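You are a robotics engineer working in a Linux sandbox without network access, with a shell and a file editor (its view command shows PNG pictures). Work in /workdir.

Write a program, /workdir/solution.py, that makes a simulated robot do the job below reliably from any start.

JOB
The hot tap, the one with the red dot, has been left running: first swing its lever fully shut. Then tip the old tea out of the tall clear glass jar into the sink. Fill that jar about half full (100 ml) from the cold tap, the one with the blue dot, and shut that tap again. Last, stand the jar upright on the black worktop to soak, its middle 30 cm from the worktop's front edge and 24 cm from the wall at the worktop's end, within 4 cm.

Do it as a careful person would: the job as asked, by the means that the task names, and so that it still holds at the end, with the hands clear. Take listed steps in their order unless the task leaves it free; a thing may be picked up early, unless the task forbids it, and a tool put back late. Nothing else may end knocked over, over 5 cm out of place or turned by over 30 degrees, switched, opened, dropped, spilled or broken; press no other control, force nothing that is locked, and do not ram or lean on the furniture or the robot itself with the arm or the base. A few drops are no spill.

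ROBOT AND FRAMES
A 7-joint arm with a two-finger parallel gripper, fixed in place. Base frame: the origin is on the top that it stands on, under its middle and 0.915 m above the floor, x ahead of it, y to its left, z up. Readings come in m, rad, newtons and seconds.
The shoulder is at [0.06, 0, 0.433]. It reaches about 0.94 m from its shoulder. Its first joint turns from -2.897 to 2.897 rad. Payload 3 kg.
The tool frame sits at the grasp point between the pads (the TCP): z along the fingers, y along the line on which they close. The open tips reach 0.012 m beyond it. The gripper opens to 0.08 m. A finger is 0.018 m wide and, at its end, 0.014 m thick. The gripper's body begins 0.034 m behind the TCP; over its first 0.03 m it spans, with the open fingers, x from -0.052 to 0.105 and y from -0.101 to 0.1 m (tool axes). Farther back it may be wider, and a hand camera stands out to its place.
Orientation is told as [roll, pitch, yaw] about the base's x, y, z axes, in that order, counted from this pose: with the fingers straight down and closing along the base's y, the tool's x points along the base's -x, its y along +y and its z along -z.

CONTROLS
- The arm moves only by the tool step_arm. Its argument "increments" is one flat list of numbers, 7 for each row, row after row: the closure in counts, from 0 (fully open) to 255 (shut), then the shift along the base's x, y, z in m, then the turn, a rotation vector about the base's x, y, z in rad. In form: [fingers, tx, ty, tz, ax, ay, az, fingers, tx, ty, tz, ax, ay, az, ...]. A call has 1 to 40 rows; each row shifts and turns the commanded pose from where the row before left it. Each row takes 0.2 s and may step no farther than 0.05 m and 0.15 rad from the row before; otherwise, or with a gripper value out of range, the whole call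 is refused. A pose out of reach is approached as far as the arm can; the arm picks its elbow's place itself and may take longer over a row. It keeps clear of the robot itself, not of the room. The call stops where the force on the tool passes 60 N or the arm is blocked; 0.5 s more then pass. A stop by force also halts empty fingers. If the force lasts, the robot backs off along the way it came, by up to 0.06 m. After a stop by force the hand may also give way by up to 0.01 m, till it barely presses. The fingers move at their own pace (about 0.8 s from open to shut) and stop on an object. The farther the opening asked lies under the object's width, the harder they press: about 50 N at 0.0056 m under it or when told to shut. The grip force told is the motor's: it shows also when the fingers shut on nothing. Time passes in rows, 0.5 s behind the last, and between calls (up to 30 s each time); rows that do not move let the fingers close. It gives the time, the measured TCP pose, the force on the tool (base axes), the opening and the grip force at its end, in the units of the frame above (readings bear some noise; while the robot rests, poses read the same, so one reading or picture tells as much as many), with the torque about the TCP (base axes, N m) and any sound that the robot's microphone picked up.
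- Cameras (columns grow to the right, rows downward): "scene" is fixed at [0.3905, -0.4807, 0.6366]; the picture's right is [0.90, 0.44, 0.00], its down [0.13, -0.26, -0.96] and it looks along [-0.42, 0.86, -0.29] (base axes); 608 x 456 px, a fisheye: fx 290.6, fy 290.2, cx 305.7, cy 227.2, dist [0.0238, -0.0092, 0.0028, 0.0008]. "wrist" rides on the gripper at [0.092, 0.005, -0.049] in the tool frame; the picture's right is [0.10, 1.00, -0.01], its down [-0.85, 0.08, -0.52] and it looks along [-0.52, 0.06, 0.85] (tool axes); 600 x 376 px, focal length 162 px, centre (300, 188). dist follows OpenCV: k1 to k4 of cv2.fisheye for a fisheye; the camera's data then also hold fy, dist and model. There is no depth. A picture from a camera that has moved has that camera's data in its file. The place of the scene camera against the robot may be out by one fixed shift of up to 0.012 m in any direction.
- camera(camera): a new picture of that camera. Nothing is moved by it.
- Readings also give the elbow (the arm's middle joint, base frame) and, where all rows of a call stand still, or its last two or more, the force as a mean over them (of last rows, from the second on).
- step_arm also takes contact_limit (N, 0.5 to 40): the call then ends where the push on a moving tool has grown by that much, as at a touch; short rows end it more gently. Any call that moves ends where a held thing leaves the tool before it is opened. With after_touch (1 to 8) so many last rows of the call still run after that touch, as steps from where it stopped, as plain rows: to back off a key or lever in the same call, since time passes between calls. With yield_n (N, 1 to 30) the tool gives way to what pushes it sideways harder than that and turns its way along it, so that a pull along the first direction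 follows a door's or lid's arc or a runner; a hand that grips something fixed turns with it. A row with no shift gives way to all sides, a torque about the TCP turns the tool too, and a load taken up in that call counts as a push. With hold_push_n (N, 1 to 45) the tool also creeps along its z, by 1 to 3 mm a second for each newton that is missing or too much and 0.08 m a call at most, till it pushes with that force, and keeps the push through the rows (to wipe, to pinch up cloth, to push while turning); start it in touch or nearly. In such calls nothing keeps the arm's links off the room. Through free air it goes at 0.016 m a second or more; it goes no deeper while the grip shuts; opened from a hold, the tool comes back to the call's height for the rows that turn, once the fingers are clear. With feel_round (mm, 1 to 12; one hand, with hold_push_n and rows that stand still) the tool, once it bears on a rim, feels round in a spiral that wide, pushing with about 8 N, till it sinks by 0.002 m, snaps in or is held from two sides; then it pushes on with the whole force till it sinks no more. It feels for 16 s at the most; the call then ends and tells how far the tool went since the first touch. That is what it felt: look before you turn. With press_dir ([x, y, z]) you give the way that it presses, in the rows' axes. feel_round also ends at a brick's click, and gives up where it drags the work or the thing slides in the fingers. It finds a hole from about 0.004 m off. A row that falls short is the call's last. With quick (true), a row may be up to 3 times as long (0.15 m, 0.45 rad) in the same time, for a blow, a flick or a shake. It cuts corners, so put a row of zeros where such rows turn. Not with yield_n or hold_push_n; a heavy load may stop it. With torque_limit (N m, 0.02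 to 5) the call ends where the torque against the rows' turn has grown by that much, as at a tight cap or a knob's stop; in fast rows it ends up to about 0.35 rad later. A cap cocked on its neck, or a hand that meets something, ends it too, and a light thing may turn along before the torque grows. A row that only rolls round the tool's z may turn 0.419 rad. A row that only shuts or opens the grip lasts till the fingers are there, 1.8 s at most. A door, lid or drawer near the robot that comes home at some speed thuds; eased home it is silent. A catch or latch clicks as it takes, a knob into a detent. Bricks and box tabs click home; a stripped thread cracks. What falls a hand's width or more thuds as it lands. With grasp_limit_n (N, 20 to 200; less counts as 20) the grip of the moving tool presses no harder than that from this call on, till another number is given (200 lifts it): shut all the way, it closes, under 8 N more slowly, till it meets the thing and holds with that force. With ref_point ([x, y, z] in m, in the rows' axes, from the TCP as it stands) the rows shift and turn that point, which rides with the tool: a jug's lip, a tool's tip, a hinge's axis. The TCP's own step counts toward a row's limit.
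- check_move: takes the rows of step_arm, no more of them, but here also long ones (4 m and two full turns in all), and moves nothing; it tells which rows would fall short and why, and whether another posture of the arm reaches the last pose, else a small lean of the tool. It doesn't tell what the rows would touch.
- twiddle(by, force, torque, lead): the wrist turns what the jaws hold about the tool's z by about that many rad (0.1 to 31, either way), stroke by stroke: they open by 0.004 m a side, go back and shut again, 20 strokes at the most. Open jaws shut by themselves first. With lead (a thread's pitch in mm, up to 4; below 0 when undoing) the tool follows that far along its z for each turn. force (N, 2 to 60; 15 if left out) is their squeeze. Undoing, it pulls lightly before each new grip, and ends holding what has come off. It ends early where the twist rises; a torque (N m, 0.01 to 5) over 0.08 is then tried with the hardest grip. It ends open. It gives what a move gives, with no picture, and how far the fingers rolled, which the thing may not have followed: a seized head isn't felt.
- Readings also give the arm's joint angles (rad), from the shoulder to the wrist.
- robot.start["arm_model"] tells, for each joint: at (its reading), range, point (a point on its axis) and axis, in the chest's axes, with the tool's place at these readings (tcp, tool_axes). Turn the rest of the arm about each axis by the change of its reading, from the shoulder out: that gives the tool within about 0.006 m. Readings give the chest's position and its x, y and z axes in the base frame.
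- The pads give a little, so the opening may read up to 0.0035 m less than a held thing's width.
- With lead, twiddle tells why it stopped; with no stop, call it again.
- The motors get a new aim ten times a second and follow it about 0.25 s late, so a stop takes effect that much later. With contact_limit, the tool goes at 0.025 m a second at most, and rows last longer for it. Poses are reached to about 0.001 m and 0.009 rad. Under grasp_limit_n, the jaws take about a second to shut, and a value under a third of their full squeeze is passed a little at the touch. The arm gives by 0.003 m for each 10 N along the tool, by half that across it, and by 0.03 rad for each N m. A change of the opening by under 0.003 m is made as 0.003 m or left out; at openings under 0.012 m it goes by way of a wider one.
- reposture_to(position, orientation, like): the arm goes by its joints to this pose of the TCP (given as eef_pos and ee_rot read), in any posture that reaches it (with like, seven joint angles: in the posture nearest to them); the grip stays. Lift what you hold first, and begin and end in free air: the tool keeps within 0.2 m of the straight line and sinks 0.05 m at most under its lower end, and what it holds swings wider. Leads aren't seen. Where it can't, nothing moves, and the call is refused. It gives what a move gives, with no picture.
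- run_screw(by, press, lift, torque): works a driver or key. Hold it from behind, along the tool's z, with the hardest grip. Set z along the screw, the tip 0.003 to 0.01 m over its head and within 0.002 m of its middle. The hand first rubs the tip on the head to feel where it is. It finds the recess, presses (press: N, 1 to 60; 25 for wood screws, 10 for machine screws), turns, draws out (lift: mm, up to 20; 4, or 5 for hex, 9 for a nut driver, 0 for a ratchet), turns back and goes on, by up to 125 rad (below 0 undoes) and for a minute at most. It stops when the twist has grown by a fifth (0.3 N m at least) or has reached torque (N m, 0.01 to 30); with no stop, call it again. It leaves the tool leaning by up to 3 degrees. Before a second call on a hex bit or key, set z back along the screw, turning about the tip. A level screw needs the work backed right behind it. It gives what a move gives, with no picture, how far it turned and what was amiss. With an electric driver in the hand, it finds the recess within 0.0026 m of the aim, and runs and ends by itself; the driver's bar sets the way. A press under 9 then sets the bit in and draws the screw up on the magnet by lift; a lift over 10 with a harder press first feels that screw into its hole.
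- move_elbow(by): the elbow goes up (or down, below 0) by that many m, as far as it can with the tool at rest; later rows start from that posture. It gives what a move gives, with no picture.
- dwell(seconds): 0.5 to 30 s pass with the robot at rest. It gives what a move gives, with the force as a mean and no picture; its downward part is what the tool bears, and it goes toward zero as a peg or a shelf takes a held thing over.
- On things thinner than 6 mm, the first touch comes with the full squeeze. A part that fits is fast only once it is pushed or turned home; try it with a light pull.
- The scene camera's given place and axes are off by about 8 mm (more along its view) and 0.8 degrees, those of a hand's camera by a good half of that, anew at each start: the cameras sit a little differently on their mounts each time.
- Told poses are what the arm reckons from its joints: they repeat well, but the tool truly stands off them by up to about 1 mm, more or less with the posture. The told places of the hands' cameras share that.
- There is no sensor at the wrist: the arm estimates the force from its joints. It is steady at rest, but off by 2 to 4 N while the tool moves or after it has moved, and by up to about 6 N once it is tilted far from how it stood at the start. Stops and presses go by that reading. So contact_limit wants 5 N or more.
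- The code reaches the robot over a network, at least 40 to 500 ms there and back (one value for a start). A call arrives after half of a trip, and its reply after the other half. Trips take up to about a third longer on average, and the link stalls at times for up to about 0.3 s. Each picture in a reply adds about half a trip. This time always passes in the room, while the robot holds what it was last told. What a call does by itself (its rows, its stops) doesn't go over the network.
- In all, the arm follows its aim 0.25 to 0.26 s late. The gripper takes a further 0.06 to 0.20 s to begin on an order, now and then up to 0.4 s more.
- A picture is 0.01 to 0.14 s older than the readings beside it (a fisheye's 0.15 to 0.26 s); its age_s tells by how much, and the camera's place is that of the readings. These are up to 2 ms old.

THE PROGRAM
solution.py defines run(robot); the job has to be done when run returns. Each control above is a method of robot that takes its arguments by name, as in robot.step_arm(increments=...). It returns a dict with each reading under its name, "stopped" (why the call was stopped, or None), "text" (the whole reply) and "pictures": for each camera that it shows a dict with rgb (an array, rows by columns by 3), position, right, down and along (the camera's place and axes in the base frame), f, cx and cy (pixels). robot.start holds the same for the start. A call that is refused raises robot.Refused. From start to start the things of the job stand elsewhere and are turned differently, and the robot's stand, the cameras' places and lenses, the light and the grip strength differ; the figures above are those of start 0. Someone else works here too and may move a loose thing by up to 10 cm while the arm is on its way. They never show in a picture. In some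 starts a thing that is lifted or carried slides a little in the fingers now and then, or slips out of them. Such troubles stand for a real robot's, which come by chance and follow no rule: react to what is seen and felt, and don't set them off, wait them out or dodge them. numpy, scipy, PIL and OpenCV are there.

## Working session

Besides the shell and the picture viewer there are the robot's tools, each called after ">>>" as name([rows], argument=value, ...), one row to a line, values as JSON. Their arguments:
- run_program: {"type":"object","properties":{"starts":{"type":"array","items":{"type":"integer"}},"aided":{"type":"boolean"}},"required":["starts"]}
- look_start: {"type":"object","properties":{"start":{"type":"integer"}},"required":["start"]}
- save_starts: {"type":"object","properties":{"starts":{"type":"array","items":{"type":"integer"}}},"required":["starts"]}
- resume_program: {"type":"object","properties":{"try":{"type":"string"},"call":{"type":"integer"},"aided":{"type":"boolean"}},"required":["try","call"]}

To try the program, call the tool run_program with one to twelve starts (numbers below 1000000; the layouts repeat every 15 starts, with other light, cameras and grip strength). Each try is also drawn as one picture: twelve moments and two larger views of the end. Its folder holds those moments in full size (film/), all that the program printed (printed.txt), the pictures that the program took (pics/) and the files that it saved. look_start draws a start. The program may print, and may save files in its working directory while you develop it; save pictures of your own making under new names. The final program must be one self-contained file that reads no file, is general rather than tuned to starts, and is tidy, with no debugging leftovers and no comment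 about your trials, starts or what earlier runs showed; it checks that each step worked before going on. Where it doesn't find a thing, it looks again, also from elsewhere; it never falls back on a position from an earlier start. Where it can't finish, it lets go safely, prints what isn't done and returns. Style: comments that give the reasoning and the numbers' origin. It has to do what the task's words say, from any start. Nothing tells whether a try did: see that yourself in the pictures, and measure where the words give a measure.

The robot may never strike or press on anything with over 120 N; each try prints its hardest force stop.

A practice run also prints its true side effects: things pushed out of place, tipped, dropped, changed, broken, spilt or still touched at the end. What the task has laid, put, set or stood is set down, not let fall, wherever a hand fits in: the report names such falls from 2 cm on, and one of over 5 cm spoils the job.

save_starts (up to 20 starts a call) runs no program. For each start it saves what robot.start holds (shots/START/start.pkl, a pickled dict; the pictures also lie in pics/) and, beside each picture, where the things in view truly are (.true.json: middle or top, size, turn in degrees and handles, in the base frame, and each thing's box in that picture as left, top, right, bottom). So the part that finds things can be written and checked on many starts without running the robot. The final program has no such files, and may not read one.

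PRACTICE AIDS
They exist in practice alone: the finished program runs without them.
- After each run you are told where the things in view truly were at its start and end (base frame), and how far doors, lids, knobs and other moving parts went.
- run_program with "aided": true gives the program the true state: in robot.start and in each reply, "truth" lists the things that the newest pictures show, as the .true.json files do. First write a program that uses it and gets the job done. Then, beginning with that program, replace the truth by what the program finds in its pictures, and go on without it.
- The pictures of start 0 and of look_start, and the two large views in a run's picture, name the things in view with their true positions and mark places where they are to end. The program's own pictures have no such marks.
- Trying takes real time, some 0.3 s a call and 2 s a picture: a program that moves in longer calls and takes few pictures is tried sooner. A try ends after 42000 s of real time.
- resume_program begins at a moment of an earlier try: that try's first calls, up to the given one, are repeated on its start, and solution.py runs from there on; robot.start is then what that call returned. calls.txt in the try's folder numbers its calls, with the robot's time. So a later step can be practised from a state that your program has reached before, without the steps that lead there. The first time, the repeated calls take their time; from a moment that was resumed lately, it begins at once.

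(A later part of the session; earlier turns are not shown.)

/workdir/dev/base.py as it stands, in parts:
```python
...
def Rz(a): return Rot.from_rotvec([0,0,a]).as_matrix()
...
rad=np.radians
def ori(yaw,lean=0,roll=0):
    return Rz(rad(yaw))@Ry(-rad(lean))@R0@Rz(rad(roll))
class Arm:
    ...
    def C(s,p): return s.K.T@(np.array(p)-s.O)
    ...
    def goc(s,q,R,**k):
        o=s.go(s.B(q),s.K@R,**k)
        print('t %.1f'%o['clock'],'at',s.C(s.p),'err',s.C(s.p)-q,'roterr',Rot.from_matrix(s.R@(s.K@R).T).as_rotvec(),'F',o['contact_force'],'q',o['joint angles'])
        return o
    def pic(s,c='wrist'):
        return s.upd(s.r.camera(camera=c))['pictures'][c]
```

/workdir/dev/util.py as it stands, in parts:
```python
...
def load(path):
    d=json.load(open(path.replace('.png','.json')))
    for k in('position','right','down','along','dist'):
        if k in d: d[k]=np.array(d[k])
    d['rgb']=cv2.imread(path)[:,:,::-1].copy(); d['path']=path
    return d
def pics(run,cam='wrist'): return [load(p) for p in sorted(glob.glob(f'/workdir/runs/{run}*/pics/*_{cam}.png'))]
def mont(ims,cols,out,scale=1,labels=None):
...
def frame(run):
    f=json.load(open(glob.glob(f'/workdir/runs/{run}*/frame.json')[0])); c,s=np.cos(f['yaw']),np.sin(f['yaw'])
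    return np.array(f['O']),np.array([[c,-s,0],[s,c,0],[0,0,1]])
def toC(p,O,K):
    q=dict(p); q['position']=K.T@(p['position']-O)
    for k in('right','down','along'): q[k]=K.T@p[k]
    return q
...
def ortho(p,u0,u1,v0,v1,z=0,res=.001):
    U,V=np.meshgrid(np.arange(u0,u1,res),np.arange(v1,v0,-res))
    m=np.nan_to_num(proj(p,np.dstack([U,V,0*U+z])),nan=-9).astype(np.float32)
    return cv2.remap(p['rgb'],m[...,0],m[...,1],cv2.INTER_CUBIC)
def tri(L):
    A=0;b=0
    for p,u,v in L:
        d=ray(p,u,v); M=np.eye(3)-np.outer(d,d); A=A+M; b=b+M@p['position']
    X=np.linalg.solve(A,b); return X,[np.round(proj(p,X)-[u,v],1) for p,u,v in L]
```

View /workdir/dev/a.png

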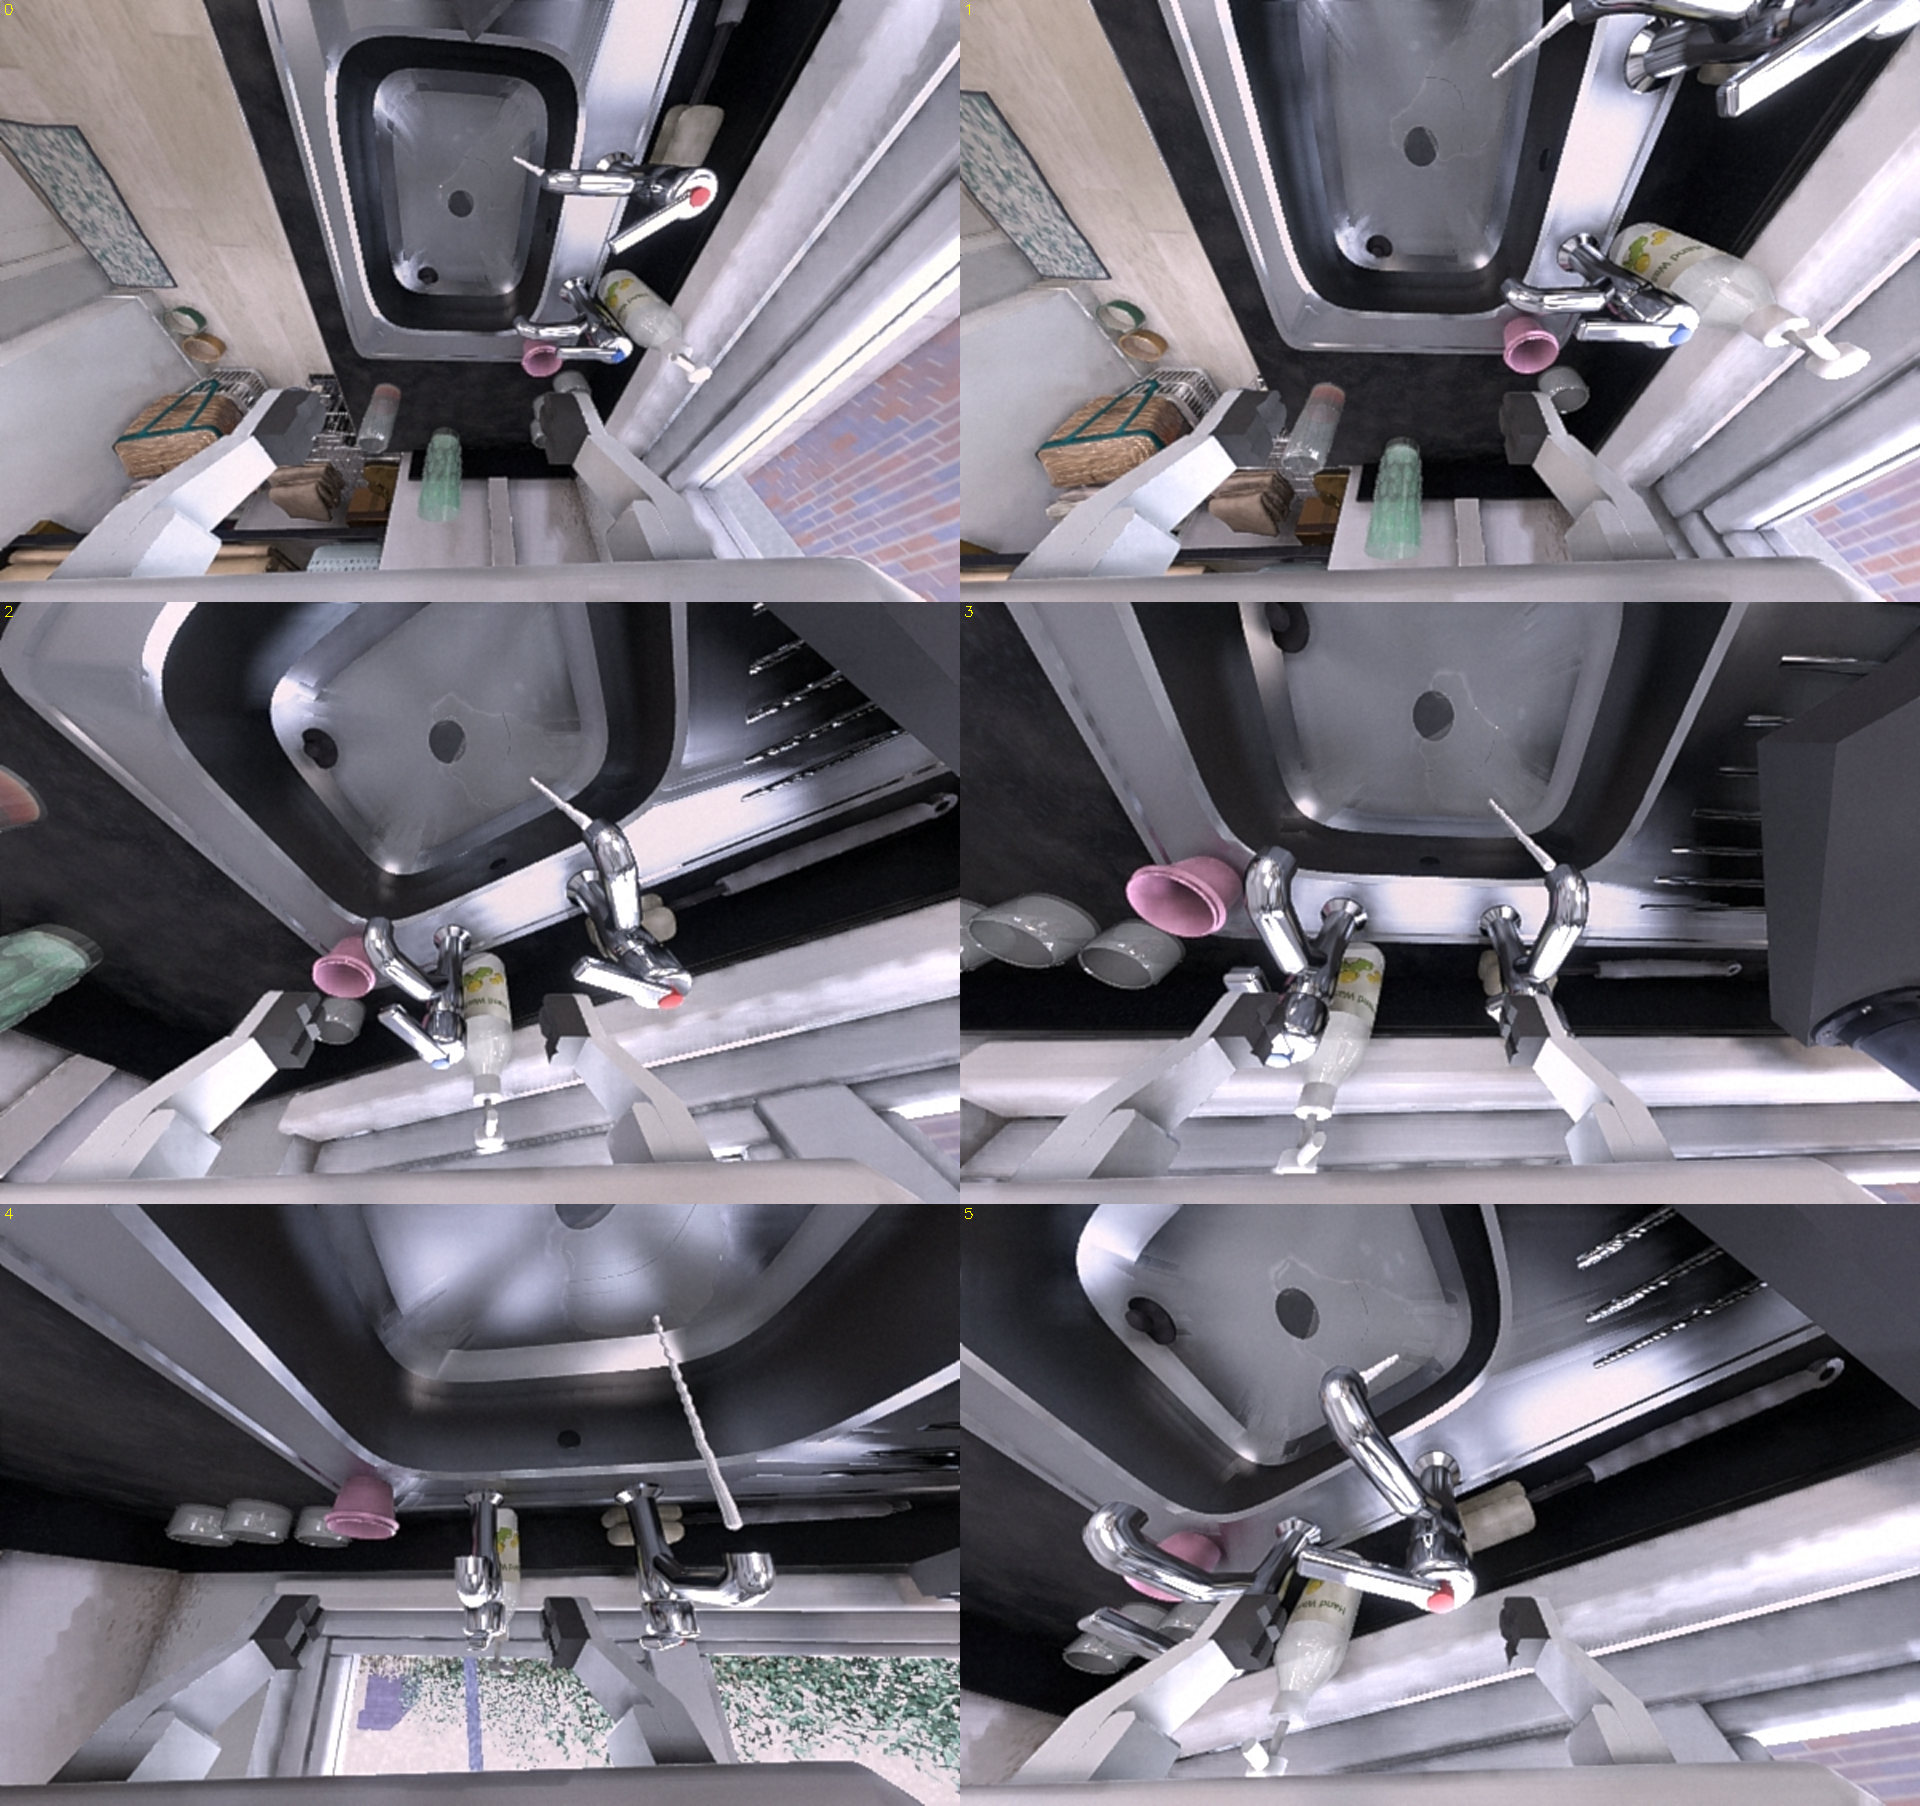

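View /workdir/dev/b.png

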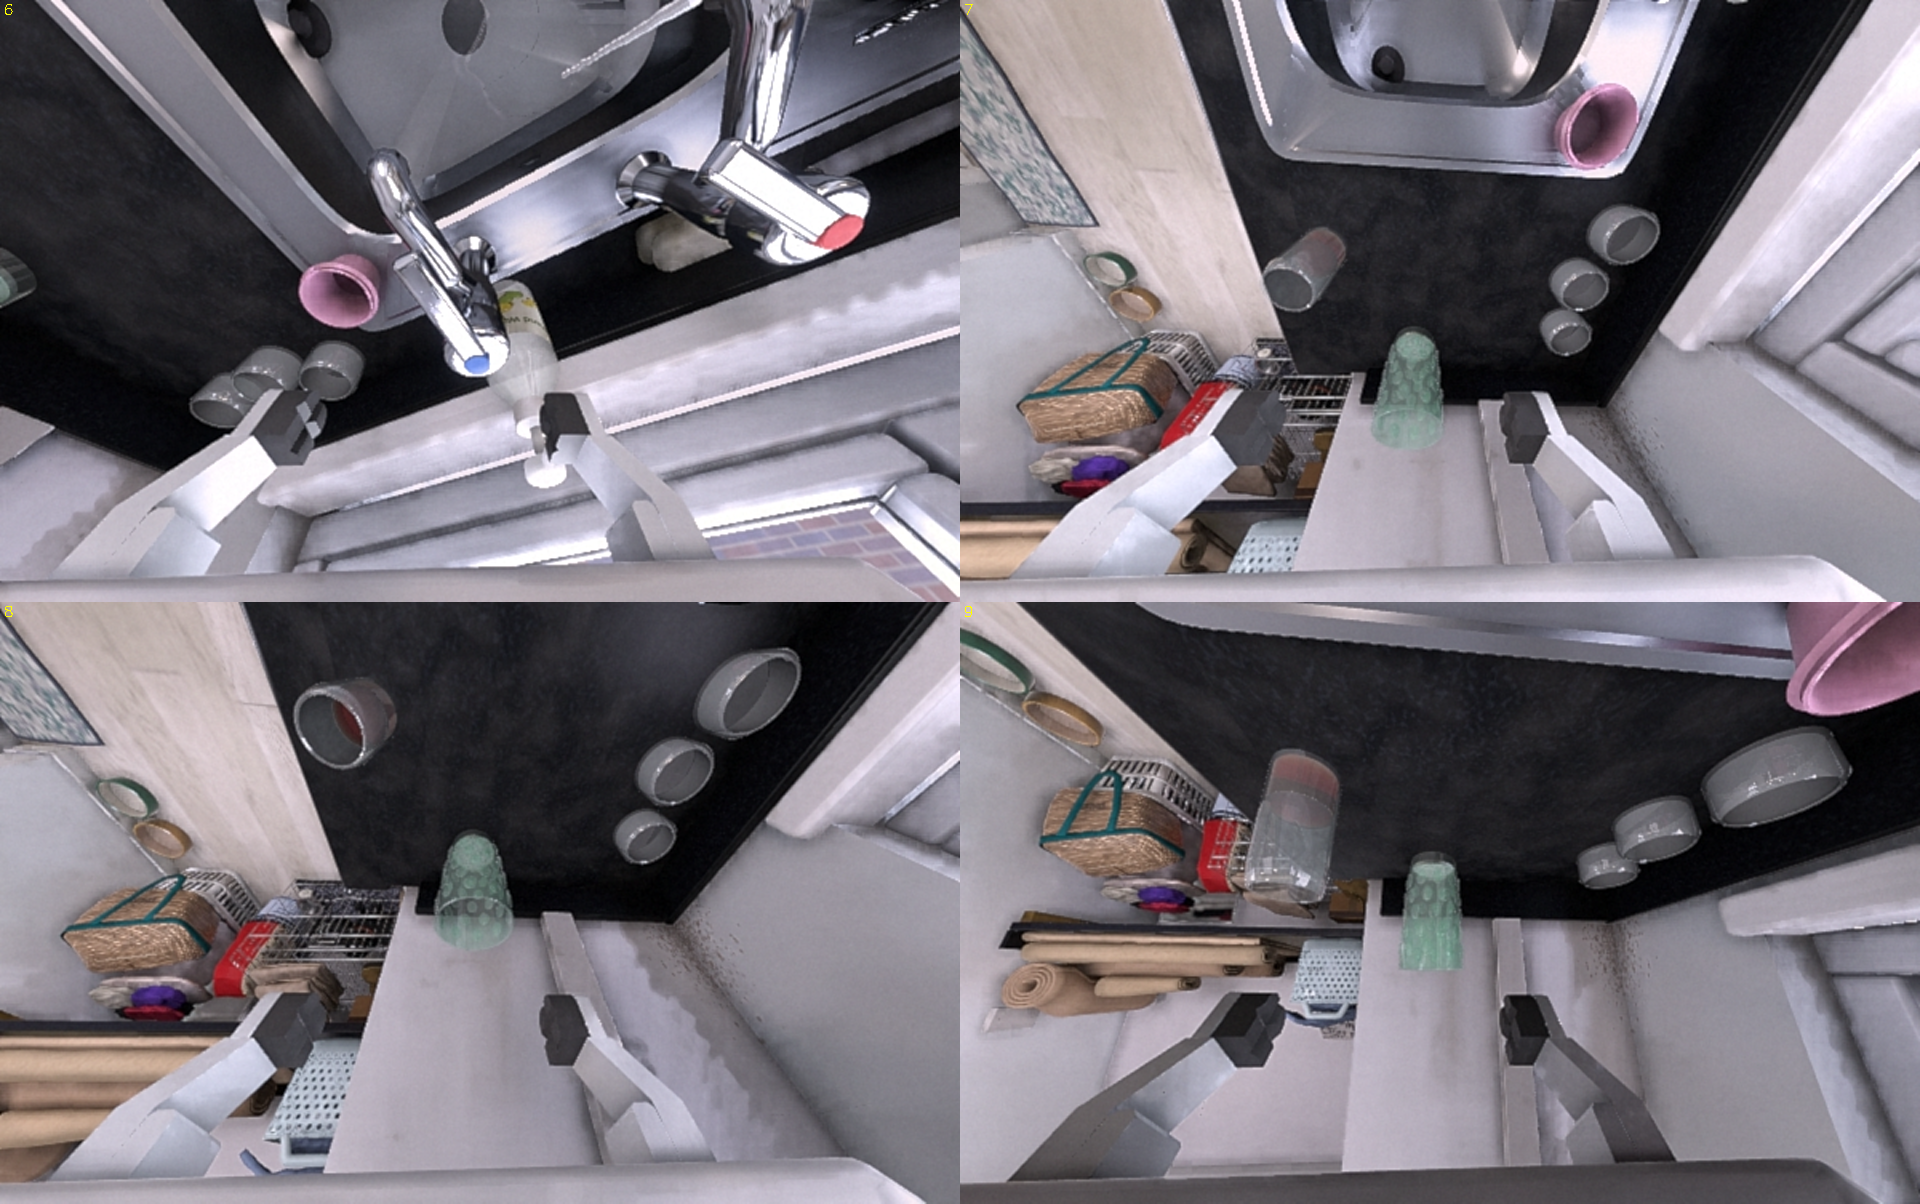

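```bash
cd /workdir/dev; cat > m1.py <<'E'
from util import *
O,K=frame('003'); P=[toC(p,O,K) for p in pics('003')[1:]]
def pt(i,x,y):
    j=i if i<6 else i-6
    return (P[i],(x-960*(j%2)+.5)/1.6-.5,(y-602*(j//2)+.5)/1.6-.5)
def T(n,*L): print(n,*tri([pt(*l) for l in L]))
T('red',(0,700,196),(2,671,1000),(5,1441,1601),(6,840,232))
T('blue',(0,618,355),(1,1679,336),(2,440,1065),(6,477,364))
T('stream bottom',(0,515,158),(1,1494,76),(2,532,779),(3,1491,800),(4,655,1318),(5,1397,1358),(6,562,75))
T('hot spout',(0,548,180),(2,597,830),(3,1563,875),(4,748,1556))
T('cold spout',(1,1515,290),(2,380,925),(3,1272,858),(4,475,1558),(5,1125,1520),(6,388,162))
T('hot lever tip',(0,613,248),(1,1730,100),(2,580,970),(5,1302,1562),(6,722,162))
T('cold lever tip',(0,560,353),(1,1582,331),(2,388,1015),(5,1088,1620),(6,402,260))
T('plug',(0,428,275),(1,1379,246),(2,320,748),(7,1388,64))
T('drain',(0,461,204),(1,1421,146),(2,447,741),(3,1433,715))
T('upstand corner top',(7,1361,403),(8,416,913),(9,1381,914),(1,1357,498))
T('back corner top',(7,1606,406),(8,674,924),(9,1610,922))
T('wall corner foot',(7,1352,373),(8,403,886),(9,1368,880),(1,1350,466))
T('upstand foot',(7,1363,373),(8,417,886),(9,1381,880),(1,1361,466))
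T('top front corner',(7,1298,373),(8,345,885))
T('sill corner',(7,1660,330),(8,767,824),(9,1718,902))
T('soap pump',(0,700,372),(1,1838,360),(2,488,1142),(6,545,472))
T('plate corner',(3,1758,742),(0,474,40))
for n,l in dict(jar=[.629,.535,0],plug=[.43,.421,-.15],tumb=[.645,.745,0],r1=[.372,.798,0],r2=[.297,.76,0],r3=[.423,.872,0]).items(): print(n,K.T@(np.array(l)-O))
ims=[]
for i in (0,7):
    im=ortho(P[i],-.2,.85,-.55,.2,0,.0012)
    for u in np.arange(-.2,.85,.1):
        for v in np.arange(-.5,.21,.1): cv2.circle(im,(int((u+.2)/.0012),int((.2-v)/.0012)),2,(0,255,0),-1)
    ims.append(im)
mont(ims,2,'a.png')
E
python3 m1.py
```

```text
red [ 0.0007 -0.0043  0.1539] [array([-0.6,  3.9]), array([ 1.5, -0.7]), array([ 2.7, -2. ]), array([ 0.9, -0.9])]
blue [ 0.1821 -0.0074  0.153 ] [array([0.3, 2. ]), array([-0.9,  2.2]), array([ 2.2, -2.7]), array([ 2.1, -1.5])]
stream bottom [ 0.0021 -0.1145 -0.1454] [array([0.5, 2.5]), array([0.8, 3.8]), array([0.5, 0.1]), array([ 1.4, -0.5]), array([ 3.6, -4.1]), array([ 0.5, -1.2]), array([1.8, 0.4])]
hot spout [ 0.0034 -0.1138  0.092 ] [array([1.5, 3.1]), array([0.8, 1.2]), array([ 1.2, -1.2]), array([ 4.8, -2.5])]
cold spout [ 0.1824 -0.1174  0.0961] [array([-1.5,  2.9]), array([0.2, 1.6]), array([5.4, 0.4]), array([-0.6,  1.8]), array([-0.8, -4.8]), array([2. , 3.5])]
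hot lever tip [ 0.0476 -0.0605  0.1515] [array([0.2, 1.9]), array([-1. ,  7.2]), array([ 2.9, -1.3]), array([ 2.9, -3. ]), array([ 3.3, -3.8])]
cold lever tip [ 0.1811 -0.0814  0.1527] [array([-0.7,  1.8]), array([0. , 2.7]), array([ 1.4, -1.2]), array([ 2. , -1.9]), array([ 5.3, -1.2])]
plug [ 0.2374 -0.2797 -0.142 ] [array([-0.1,  1. ]), array([0.1, 0.8]), array([ 1.7, -2.3]), array([0.9, 0.2])]
drain [ 0.0889 -0.2107 -0.1884] [array([0.1, 0. ]), array([0.3, 3.2]), array([ 1.5, -0.8]), array([ 1.6, -0.7])]
upstand corner top [ 0.7155 -0.3238  0.0585] [array([-0. , -0.5]), array([0.1, 0.2]), array([ 0.3, -0.5]), array([-0.3,  0.9])]
back corner top [0.711  0.1105 0.0634] [array([-1.3,  0.6]), array([-1. , -0.2]), array([2.2, 0.2])]
wall corner foot [ 0.7112 -0.3542 -0.0034] [array([ 0.2, -0.3]), array([0.9, 0.2]), array([-0.4, -0.1]), array([-0.5,  0.3])]
upstand foot [ 0.7095 -0.3304 -0.0031] [array([ 1. , -0.4]), array([0.5, 0.2]), array([-0.6,  0.1]), array([-0.8,  0.2])]
top front corner [ 0.7107 -0.4551  0.0009] [array([-0.2, -0. ]), array([0.2, 0. ])]
sill corner [0.5194 0.0955 0.0836] [array([-0.6,  1.1]), array([-0.6, -0.6]), array([ 1.8, -0.2])]
soap pump [0.1722 0.0649 0.1866] [array([-0.2,  2.2]), array([-1. ,  3.9]), array([ 2.9, -3.8]), array([ 2. , -1.3])]
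plate corner [-0.1027 -0.195   0.0661] [array([ 0.9, -1.6]), array([1., 0.])]
jar [ 0.4592 -0.3514  0.014 ]
plug [ 0.2435 -0.2734 -0.136 ]
tumb [ 0.6297 -0.2279  0.014 ]
r1 [0.4936 0.0147 0.014 ]
r2 [0.4161 0.0473 0.014 ]
r3 [0.583  0.0236 0.014 ]
```

View /workdir/dev/a.png

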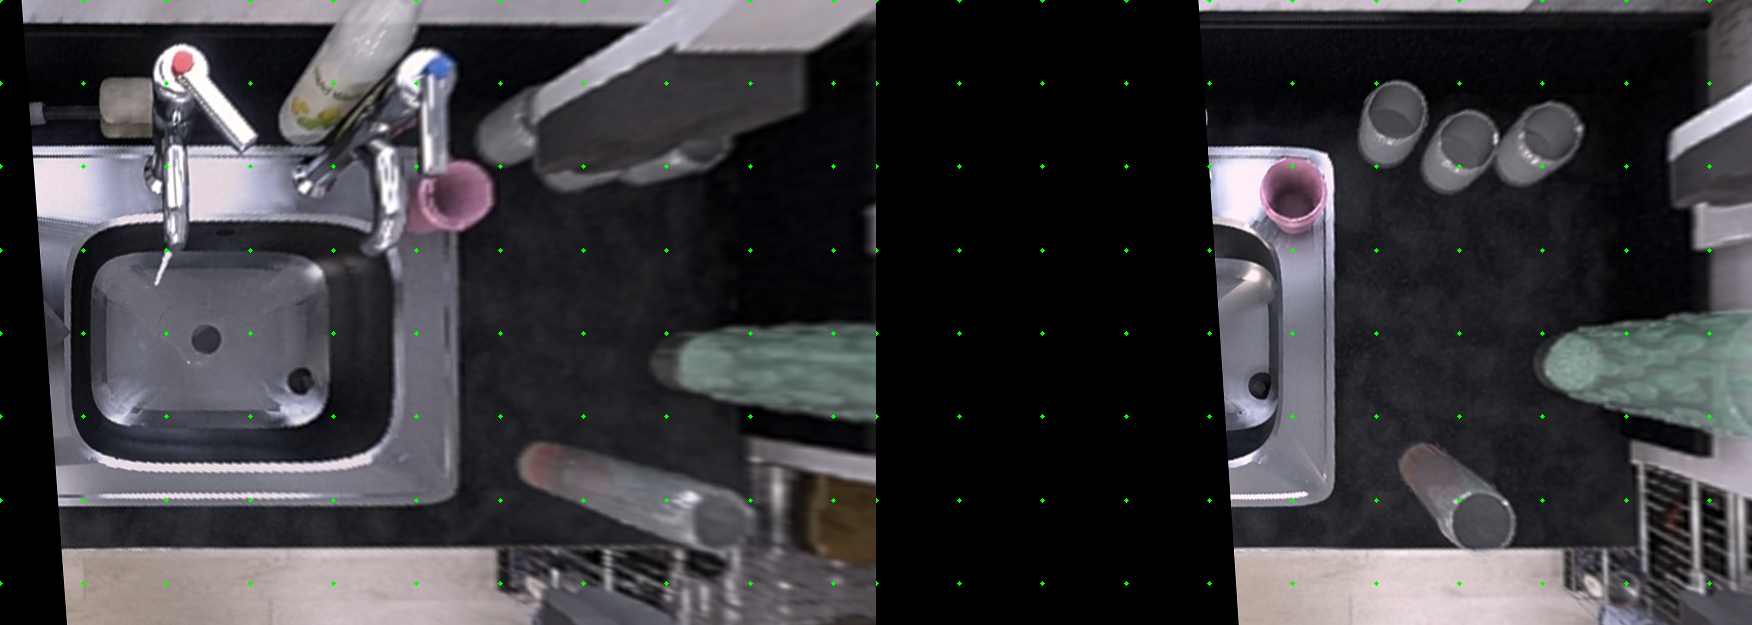

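```bash
cd /workdir/dev
cat > kin.py <<'E'
from base import *
from scipy.optimize import least_squares
def startinfo(s):
    d=pickle.load(open(f'/workdir/shots/{s}/start.pkl','rb')); T={}
    for c in('scene','wrist'):
        for t in json.load(open(f'/workdir/shots/{s}/pics/000_{c}.true.json'))['things']: T[t['name']]=t
    h=np.array(T['hot tap lever']['pivot']); we=np.array(T['worktop end']['top']); sk=np.array(T['sink']['centre'])
    K=Rz(np.arctan2(*(we-sk)[[1,0]])+rad(5.2)); O=np.array([h[0],h[1],we[2]])
    return d,T,O,K
M=startinfo(0)[0]['arm_model']; CH=np.array([0,0,.433])
AT=np.array(M['at']);PT=np.array(M['point'])+CH;AX=np.array(M['axis']);RG=np.array(M['range'])
def fk(q):
    R=np.eye(3);t=np.zeros(3);P=[];A=[]
    Rs=Rot.from_rotvec(AX*(q-AT)[:,None]).as_matrix()
    for i in range(7):
        P.append(R@PT[i]+t);A.append(R@AX[i])
        t=t+R@(PT[i]-Rs[i]@PT[i]);R=R@Rs[i]
    return R@(np.array(M['tcp'])+CH)+t,R@np.array(M['tool_axes']).T,np.array(P),np.array(A)
def ik(p,R,q0,pref=None,it=100):
    q=np.array(q0,float)
    for k in range(it):
        p1,R1,P,A=fk(q)
        e=np.r_[p-p1,.3*Rot.from_matrix(R@R1.T).as_rotvec()]
        J=np.vstack([np.cross(A,p1-P).T,.3*A.T])
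        Ji=J.T@np.linalg.inv(J@J.T+1e-4*np.eye(6))
        g=np.zeros(7); g[2]=-(q[2]-(pref or 0))*.5
        dq=Ji@e+(g-Ji@J@g)*(k<it-20)
        dq*=min(1,.3/np.abs(dq).max()); q=np.clip(q+dq,RG[:,0],RG[:,1])
        if np.abs(dq).max()<1e-4: break
    return q,np.linalg.norm(e)
if __name__=='__main__':
  np.set_printoptions(precision=2)
  for s in (2,6,8,14,1):
    d,T,O,K=startinfo(s); sh=K.T@(np.array([.06,0,.433])-O); jar=K.T@(np.array(T['small glass jar']['centre'])-O)
    print('start',s,'sh',sh)
    for n,x in (('jar',[*jar[:2],.075]),('goal',[.475,-.161,.075]),('fill',[.18,-.114,.02])):
        r=np.degrees(np.arctan2(x[1]-sh[1],x[0]-sh[0]))
        for lean in (80,):
          for dy in ((20,40,60) if n!='fill' else (50,75)):
            q,e=ik(O+K@x,K@ori(r+dy,lean,180),[0.3,1,0,1.5,1.6,1,0])
            P,A=fk(q)[2:]
            print('  ',n,'yaw %.0f'%(r+dy),dy,lean,'err %.3f'%e,q,'wrist',K.T@(P[5]-O),'j6ax',K.T@A[5],'elb',K.T@(P[3]-O))
E
python3 kin.py
```

```text
start 2 sh [-0.29 -0.28  0.44]
   jar yaw 16 20 80 err 0.000 [0.56 1.54 0.   0.73 2.46 0.63 0.52] wrist [ 0.37 -0.35  0.19] j6ax [ 0.32 -0.81  0.49] elb [ 0.02 -0.31  0.37]
   jar yaw 36 40 80 err 0.007 [ 0.58  1.73 -0.38  0.36  2.25  0.89  1.  ] wrist [ 0.37 -0.39  0.2 ] j6ax [ 0.38 -0.35  0.86] elb [ 0.   -0.33  0.32]
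   jar yaw 56 60 80 err 0.057 [ 0.45  1.73 -0.11  0.36  1.72  1.2   1.05] wrist [ 0.36 -0.44  0.19] j6ax [ 0.47 -0.15  0.87] elb [-0.   -0.35  0.31]
   goal yaw 28 20 80 err 0.000 [0.75 1.2  0.   1.4  2.61 0.91 0.27] wrist [ 0.3  -0.23  0.19] j6ax [ 0.5  -0.82  0.26] elb [ 0.03 -0.25  0.48]
   goal yaw 48 40 80 err 0.000 [0.67 1.27 0.   1.28 2.11 1.03 0.51] wrist [ 0.32 -0.28  0.19] j6ax [ 0.71 -0.51  0.48] elb [ 0.03 -0.28  0.46]
   goal yaw 68 60 80 err 0.000 [0.61 1.44 0.   0.96 1.68 1.23 0.75] wrist [ 0.35 -0.32  0.17] j6ax [ 0.72 -0.16  0.67] elb [ 0.03 -0.3   0.4 ]
   fill yaw 69 50 80 err 0.000 [0.64 1.06 0.   2.07 1.9  1.39 0.02] wrist [ 0.11 -0.29  0.14] j6ax [ 0.93 -0.36  0.02] elb [ 0.02 -0.29  0.52]
   fill yaw 94 75 80 err 0.000 [0.61 1.12 0.   1.84 1.41 1.42 0.18] wrist [ 0.18 -0.3   0.14] j6ax [0.98 0.1  0.18] elb [ 0.03 -0.29  0.5 ]
start 6 sh [-0.23 -0.21  0.44]
   jar yaw 11 20 80 err 0.000 [-0.2   0.96  0.    1.97  2.64  1.21  0.1 ] wrist [ 0.22 -0.33  0.2 ] j6ax [ 0.21 -0.97  0.1 ] elb [ 0.06 -0.29  0.56]
   jar yaw 31 40 80 err 0.000 [-0.29  1.01  0.    1.85  2.17  1.23  0.24] wrist [ 0.23 -0.39  0.2 ] j6ax [ 0.54 -0.81  0.23] elb [ 0.06 -0.32  0.54]
   jar yaw 51 60 80 err 0.000 [-0.35  1.09 -0.    1.66  1.73  1.32  0.39] wrist [ 0.26 -0.43  0.19] j6ax [ 0.76 -0.52  0.37] elb [ 0.06 -0.34  0.51]
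   goal yaw 24 20 80 err 0.000 [0.04 1.06 0.   1.72 2.64 1.07 0.18] wrist [ 0.3  -0.22  0.2 ] j6ax [ 0.43 -0.89  0.17] elb [ 0.08 -0.22  0.53]
   goal yaw 44 40 80 err 0.000 [-0.04  1.11  0.    1.6   2.16  1.14  0.36] wrist [ 0.32 -0.27  0.19] j6ax [ 0.69 -0.63  0.34] elb [ 0.08 -0.24  0.51]
   goal yaw 64 60 80 err 0.000 [-0.1   1.22 -0.    1.38  1.72  1.28  0.54] wrist [ 0.35 -0.31  0.19] j6ax [ 0.81 -0.3   0.51] elb [ 0.09 -0.27  0.47]
   fill yaw 63 50 80 err 0.000 [-0.16  1.03 -0.    2.24  1.84  1.43 -0.13] wrist [ 0.1  -0.29  0.14] j6ax [ 0.87 -0.47 -0.12] elb [ 0.07 -0.28  0.53]
   fill yaw 88 75 80 err 0.000 [-0.16  1.07 -0.    2.04  1.37  1.4   0.04] wrist [ 0.17 -0.3   0.14] j6ax [ 1.   -0.03  0.04] elb [ 0.07 -0.28  0.52]
start 8 sh [-0.38 -0.22  0.45]
   jar yaw 7 20 80 err 0.000 [-0.34  1.32  0.    1.15  2.57  0.8   0.35] wrist [ 0.22 -0.39  0.19] j6ax [ 0.18 -0.93  0.34] elb [-0.07 -0.31  0.44]
   jar yaw 27 40 80 err 0.000 [-0.41  1.41 -0.    1.01  2.06  0.96  0.64] wrist [ 0.22 -0.44  0.18] j6ax [ 0.46 -0.67  0.59] elb [-0.08 -0.33  0.41]
   jar yaw 47 60 80 err 0.010 [-0.47  1.73 -0.04  0.33  1.63  1.21  1.04] wrist [ 0.24 -0.49  0.21] j6ax [ 0.41 -0.21  0.89] elb [-0.11 -0.34  0.31]
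   goal yaw 24 20 80 err 0.000 [-0.03  1.54  0.    0.74  2.46  0.63  0.51] wrist [ 0.28 -0.2   0.19] j6ax [ 0.43 -0.77  0.48] elb [-0.06 -0.21  0.37]
   goal yaw 44 40 80 err 0.007 [-0.02  1.73 -0.35  0.36  2.22  0.89  0.99] wrist [ 0.3  -0.24  0.21] j6ax [ 0.43 -0.3   0.85] elb [-0.08 -0.23  0.32]
   goal yaw 64 60 80 err 0.060 [-0.08  1.73 -0.4   0.38  2.05  1.25  1.04] wrist [ 0.29 -0.29  0.2 ] j6ax [ 0.47 -0.11  0.87] elb [-0.08 -0.25  0.32]
   fill yaw 60 50 80 err 0.000 [-0.18  1.12 -0.    1.87  1.94  1.34  0.14] wrist [ 0.08 -0.27  0.14] j6ax [ 0.87 -0.47  0.14] elb [-0.06 -0.26  0.51]
   fill yaw 85 75 80 err 0.000 [-0.22  1.22 -0.    1.6   1.44  1.43  0.32] wrist [ 0.14 -0.3   0.14] j6ax [ 0.95 -0.02  0.31] elb [-0.06 -0.27  0.48]
start 14 sh [-0.26 -0.21  0.45]
   jar yaw 31 20 80 err 0.000 [0.14 1.04 0.   1.78 2.64 1.12 0.15] wrist [ 0.25 -0.17  0.2 ] j6ax [ 0.53 -0.84  0.15] elb [ 0.05 -0.18  0.54]
   jar yaw 51 40 80 err 0.000 [0.05 1.1  0.   1.67 2.16 1.17 0.32] wrist [ 0.28 -0.21  0.19] j6ax [ 0.77 -0.56  0.31] elb [ 0.06 -0.21  0.52]
   jar yaw 71 60 80 err 0.000 [-0.01  1.2   0.    1.45  1.73  1.29  0.49] wrist [ 0.32 -0.25  0.19] j6ax [ 0.86 -0.21  0.47] elb [ 0.06 -0.23  0.49]
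   goal yaw 24 20 80 err 0.000 [0.03 1.13 0.   1.58 2.63 1.01 0.21] wrist [ 0.29 -0.22  0.2 ] j6ax [ 0.43 -0.88  0.2 ] elb [ 0.06 -0.22  0.51]
   goal yaw 44 40 80 err 0.000 [-0.05  1.19  0.    1.46  2.14  1.1   0.41] wrist [ 0.31 -0.27  0.19] j6ax [ 0.68 -0.61  0.4 ] elb [ 0.06 -0.24  0.49]
   goal yaw 64 60 80 err 0.000 [-0.11  1.31 -0.    1.22  1.71  1.26  0.62] wrist [ 0.35 -0.31  0.18] j6ax [ 0.78 -0.27  0.57] elb [ 0.06 -0.26  0.45]
   fill yaw 62 50 80 err 0.000 [-0.15  1.06 -0.    2.16  1.86  1.42 -0.08] wrist [ 0.1  -0.28  0.14] j6ax [ 0.88 -0.48 -0.08] elb [ 0.05 -0.27  0.53]
   fill yaw 87 75 80 err 0.000 [-0.16  1.1  -0.    1.95  1.39  1.41  0.09] wrist [ 0.16 -0.3   0.14] j6ax [ 1.   -0.03  0.09] elb [ 0.05 -0.28  0.52]
start 1 sh [-0.27 -0.27  0.44]
   jar yaw 25 20 80 err 0.000 [0.81 1.07 0.   1.7  2.64 1.06 0.18] wrist [ 0.27 -0.28  0.2 ] j6ax [ 0.44 -0.88  0.18] elb [ 0.05 -0.28  0.52]
   jar yaw 45 40 80 err 0.000 [0.72 1.12 0.   1.58 2.15 1.13 0.37] wrist [ 0.29 -0.33  0.19] j6ax [ 0.7  -0.62  0.35] elb [ 0.05 -0.3   0.5 ]
   jar yaw 65 60 80 err 0.000 [0.66 1.24 0.   1.36 1.72 1.27 0.55] wrist [ 0.32 -0.37  0.18] j6ax [ 0.81 -0.28  0.52] elb [ 0.06 -0.33  0.47]
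   goal yaw 29 20 80 err 0.000 [0.89 1.14 0.   1.54 2.62 0.98 0.23] wrist [ 0.3  -0.23  0.2 ] j6ax [ 0.5  -0.84  0.22] elb [ 0.05 -0.25  0.5 ]
   goal yaw 49 40 80 err 0.000 [0.81 1.2  0.   1.42 2.13 1.08 0.44] wrist [ 0.32 -0.28  0.19] j6ax [ 0.73 -0.54  0.42] elb [ 0.06 -0.28  0.48]
   goal yaw 69 60 80 err 0.000 [0.74 1.33 0.   1.16 1.7  1.25 0.65] wrist [ 0.36 -0.32  0.18] j6ax [ 0.78 -0.19  0.6 ] elb [ 0.06 -0.3   0.44]
   fill yaw 70 50 80 err 0.000 [ 0.77  1.05  0.    2.13  1.88  1.41 -0.03] wrist [ 0.12 -0.29  0.14] j6ax [ 0.94 -0.35 -0.03] elb [ 0.05 -0.29  0.53]
   fill yaw 95 75 80 err 0.000 [0.75 1.1  0.   1.91 1.4  1.42 0.13] wrist [ 0.18 -0.3   0.14] j6ax [0.99 0.11 0.13] elb [ 0.05 -0.29  0.51]
```

```bash
cd /workdir; grep -i -n "sound\|hear" runs/003_start3/printed.txt | cut -c1-200 | head -3; cat > dev/e2.py <<'E'
LOG=[]
def run(robot):
    a=Arm(robot); a.frame()
    def snap(tag,c='wrist'):
        p=a.pic(c); LOG.append(dict(tag=tag,cam=c,truth=a.o.get('truth'),p=list(a.p),R=a.R.tolist(),grip=a.grip)); json.dump(LOG,open('log.json','w'))
    def S(y,l): return ori(y,l,180)
    sh=a.C([.06,0,.433])
    a.goc([0.1,-0.15,0.25],ori(0)); snap('look')
    for q,R in [([0.1,-0.13,0.23],S(120,30)),([0.1,-0.15,0.2],S(90,75)),([0.06,-0.1,0.22],S(60,50)),([0.03,-0.07,0.2],S(105,45))]:
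        a.goc(q,R); snap('look')
    def lever(piv,ang,off,z=0.15,r=0.058):
        t=rad(ang); return np.array([piv[0]+r*np.sin(t)+off*np.cos(t),piv[1]-r*np.cos(t)+off*np.sin(t),z])
    hot=[0,0]; cold=[.18,-.004]
    a.grip=96
    a.goc(lever(hot,40,0,.19),S(120,45)); snap('overhot')
    a.goc(lever(hot,40,0),S(120,45),contact_limit=10); snap('athot'); snap('athot','scene')
    for ang in (40,35,30,20,10,4,2,0,-2,-4):
        a.goc(lever(hot,ang,-.017),S(90+max(ang,0)*.75,45),v=.004); a.pic(); print(ang,a.T['hot tap lever']['now'])
        o=robot.dwell(seconds=.5); print('   ',o['mean force'],o['finger_gap'],o['finger_force'])
    a.goc(lever(hot,0,0),S(90,45)); a.goc(lever(hot,0,0,.21),S(90,45)); snap('shut')
    a.grip=0
    a.goc([.2,-.22,.25],S(70,55)); snap('survey')
    a.goc([.36,-.27,.25],S(35,60)); snap('survey')
    a.goc([.48,-.27,.25],S(25,50)); snap('survey')
    def side(xy,dy=28): return np.degrees(np.arctan2(xy[1]-sh[1],xy[0]-sh[0]))+dy
    def at(xy,y,back,z): return np.array([xy[0]-back*np.cos(rad(y)),xy[1]-back*np.sin(rad(y)),z])
    def jar(): return a.C(a.T['small glass jar']['centre'])
    def pick():
        j=jar(); y=side(j)
        a.goc(at(j,y,.09,.17),S(y,78)); snap('high')
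        j=jar(); y=side(j)
        a.goc(at(j,y,.07,.17),S(y,78))
        a.goc(at(j,y,.06,.1),S(y,78)); snap('pre')
        a.goc(at(j,y,.004,.083),S(y,78),contact_limit=10); snap('grasp'); snap('grasp','scene')
        a.grip=255; o=a.run([[255,0,0,0,0,0,0]]*5); print(o['finger_gap'],o['finger_force'],a.T['small glass jar'])
        a.goc(at(j,y,.004,.11),S(y,78),v=.01); snap('held'); print(jar(),a.T['small glass jar'])
    def put(j):
        y=side(j)
        a.goc(at(j,y,.004,.11),S(y,78),v=.02,w=.08); snap('held'); print(jar(),a.T['small glass jar'])
        a.goc(at(j,y,.004,.078),S(y,78),contact_limit=6,v=.002); snap('held'); print(jar(),a.T['small glass jar'])
        a.grip=0; a.run([[0]*7]*5)
        a.goc(at(j,y,.06,.1),S(y,78),v=.02); snap('pre'); a.goc(at(j,y,.08,.22),S(y,70))
    pick()
    a.goc([.14,-.21,.11],S(60,78),v=.025); snap('held'); print(robot.dwell(seconds=.5)['text'])
    for roll in (-50,-70,-90,-120):
        a.goc([.14,-.21,.08],ori(60,78,180+roll),w=.06); snap('pour'); print(robot.dwell(seconds=1)['mean force'])
    snap('pour','scene')
    a.goc([.14,-.21,.11],S(60,78)); snap('held');  print(robot.dwell(seconds=.5)['text'])
    put([.42,-.33])
    a.grip=96
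    a.goc(lever(cold,0,0,.21),S(90,45)); snap('overcold')
    a.goc(lever(cold,0,0),S(90,45),contact_limit=10)
    for ang in (0,5,10,15,20):
        a.goc(lever(cold,ang,.017),S(90+ang*.75,45),v=.004); snap('opencold'); print(ang,a.T['cold tap lever']['now'])
    a.goc(lever(cold,20,0),S(105,45)); a.goc(lever(cold,20,0,.22),S(105,45)); a.grip=0
    a.goc([.25,-.25,.22],S(60,60))
    pick()
    a.goc([.16,-.21,.11],S(70,78),v=.025); snap('held')
    a.goc([.16,-.18,.03],S(70,78),v=.025); snap('prefill')
    a.goc(at([.18,-.114],70,.008,.03),S(70,78),v=.025); snap('fill'); snap('fill','scene')
    for i in range(6):
        o=robot.dwell(seconds=.5); print(o['clock'],o['mean force'],o['torque'])
    print(o['text']); snap('fill')
    a.goc([.16,-.18,.03],S(70,78),v=.025); snap('filled')
    a.goc([.16,-.21,.11],S(70,78),v=.025)
    put([.42,-.33])
    print(a.T)
E
cat dev/base.py dev/e2.py > solution.py
```

```text
(no output)
```

>>> run_program(starts=[0], aided=true)

```text
start 0: the program ran to its end; ended at 147 s after 144 calls; force stops 0; side effects: none; picture: runs/004_start0/film.png
truly, at the start (base frame, m): hot tap lever middle [0.296, 0.265, 0.137], turned to 40.0 degrees (shut 0.0, open 90.0); small glass jar middle [0.819, 0.109, 0.052], turned -133.0 degrees; sink middle [0.165, 0.075, -0.082], turned -84.0 degrees; worktop end top [0.827, 0.085, -0.005], turned -84.0 degrees; hand soap pump middle [0.449, 0.348, 0.185], slid to -0.0 (shut 0.0, open 0.013); bottle brush middle [0.138, 0.321, 0.018], turned 6.0 degrees; cold tap lever middle [0.47, 0.278, 0.137], turned to 0.0 degrees (shut 0.0, open 90.0); hand soap bottle middle [0.452, 0.354, 0.078], turned -24.0 degrees; pink dosing cup middle [0.532, 0.296, 0.024], turned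 -96.0 degrees
truly, at the end (base frame, m): hot tap lever middle [0.29, 0.262, 0.137], turned to -0.0 degrees (shut 0.0, open 90.0); small glass jar middle [0.743, -0.014, 0.052], turned -142.0 degrees; sink middle [0.165, 0.075, -0.082], turned -84.0 degrees; worktop end top [0.827, 0.085, -0.005], turned -84.0 degrees; green tumbler middle [0.94, 0.112, 0.077], turned -84.0 degrees; cold tap lever middle [0.473, 0.279, 0.137], turned to 22.4 degrees (shut 0.0, open 90.0); sink plug middle [0.508, 0.028, -0.141], turned -47.0 degrees; pink dosing cup middle [0.532, 0.296, 0.024], turned -96.0 degrees; glass ramekin middle [0.689, 0.343, 0.014], turned -72.0 degrees
truly, parts that move: hot tap lever turns from 0 (shut) to 90 (open) degrees: 40 at the start, -0 to 40 on the way, -0 at the end; hand soap pump slides from 0 (shut) to 13 (open) mm: -0 at the start, -0 to -0 on the way, -0 at the end; cold tap lever turns from 0 (shut) to 90 (open) degrees: 0 at the start, 0 to 22.4 on the way, 22.4 at the end
44, -0.014, 0.052], 'size': [0.06, 0.06, 0.115], 'yaw': -142.0, 'tilt': 0, 'foot_top_z': [-0.006, 0.11]}
t 145.0 at [ 0.3641 -0.3504  0.1003] err [0.0002 0.0009 0.0003] roterr [-0.0034 -0.0002  0.0039] F [1.0, -5.7, -0.5] q [-0.093, 0.873, -0.133, 2.032, 2.438, 1.234, 0.236]
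t 146.6 at [ 0.3451 -0.3595  0.2197] err [-0.0001 -0.001  -0.0003] roterr [-0.0009 -0.0019 -0.0071] F [0.1, -5.3, -1.3] q [-0.054, 0.487, -0.161, 2.224, 2.311, 0.949, 0.393]
{'hot tap lever': {'name': 'hot tap lever', 'centre': [0.29, 0.262, 0.137], 'handles': [[0.295, 0.216, 0.15]], 'moves': 'turns', 'axis': [0.0, 0.0, 1.0], 'pivot': [0.29, 0.271, 0.129], 'now': -0.0, 'shut_open': [0.0, 90.0]}, 'small glass jar': {'name': 'small glass jar', 'centre': [0.743, -0.014, 0.052], 'size': [0.06, 0.06, 0.115], 'yaw': -142.0, 'tilt': 0, 'foot_top_z': [-0.006, 0.109]}, 'sink': {'name': 'sink', 'centre': [0.165, 0.075, -0.082], 'size': [0.43, 0.99, 0.163], 'yaw': -84.0, 'tilt': 0, 'foot_top_z': [-0.163, 0.0]}, 'worktop end': {'name': 'worktop end', 'top': [0.827, 0.085, -0.005], 'size': [0.32, 0.24], 'yaw': -84.0}, 'hand soap pump': {'name': 'hand soap pump', 'centre': [0.449, 0.348, 0.185], 'handles': [[0.452, 0.354, 0.193]], 'moves': 'slides', 'axis': [0.0, 0.01, -1.0], 'now': -0.0, 'shut_open': [0.0, 0.013]}, 'bottle brush': {'name': 'bottle brush', 'centre': [0.138, 0.321, 0.018], 'size': [0.34, 0.044, 0.048], 'yaw': 6.0, 'tilt': 0, 'foot_top_z': [-0.006, 0.043]}, 'cold tap lever': {'name': 'cold tap lever', 'centre': [0.473, 0.279, 0.137], 'handles': [[0.495, 0.238, 0.15]], 'moves': 'turns', 'axis': [0.0, 0.0, 1.0], 'pivot': [0.469, 0.286, 0.129], 'now': 22.4, 'shut_open': [0.0, 90.0]}, 'hand soap bottle': {'name': 'hand soap bottle', 'centre': [0.452, 0.354, 0.078], 'size': [0.062, 0.062, 0.166], 'yaw': -24.0, 'tilt': 0, 'foot_top_z': [-0.006, 0.161]}, 'pink dosing cup': {'name': 'pink dosing cup', 'centre': [0.532, 0.296, 0.024], 'size': [0.066, 0.064, 0.05], 'yaw': -96.0, 'tilt': 0, 'foot_top_z': [-0.001, 0.049]}, 'sink plug': {'name': 'sink plug', 'centre': [0.508, 0.028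, -0.141], 'size': [0.049, 0.049, 0.028], 'yaw': -47.0, 'tilt': 0, 'foot_top_z': [-0.155, -0.127]}, 'glass ramekin': {'name': 'glass ramekin', 'centre': [0.689, 0.343, 0.014], 'size': [0.072, 0.072, 0.04], 'yaw': -72.0, 'tilt': 0, 'foot_top_z': [-0.006, 0.034]}, 'green tumbler': {'name': 'green tumbler', 'centre': [0.94, 0.112, 0.077], 'size': [0.092, 0.09, 0.165], 'yaw': -84.0, 'tilt': 0, 'foot_top_z': [-0.006, 0.16]}}
```

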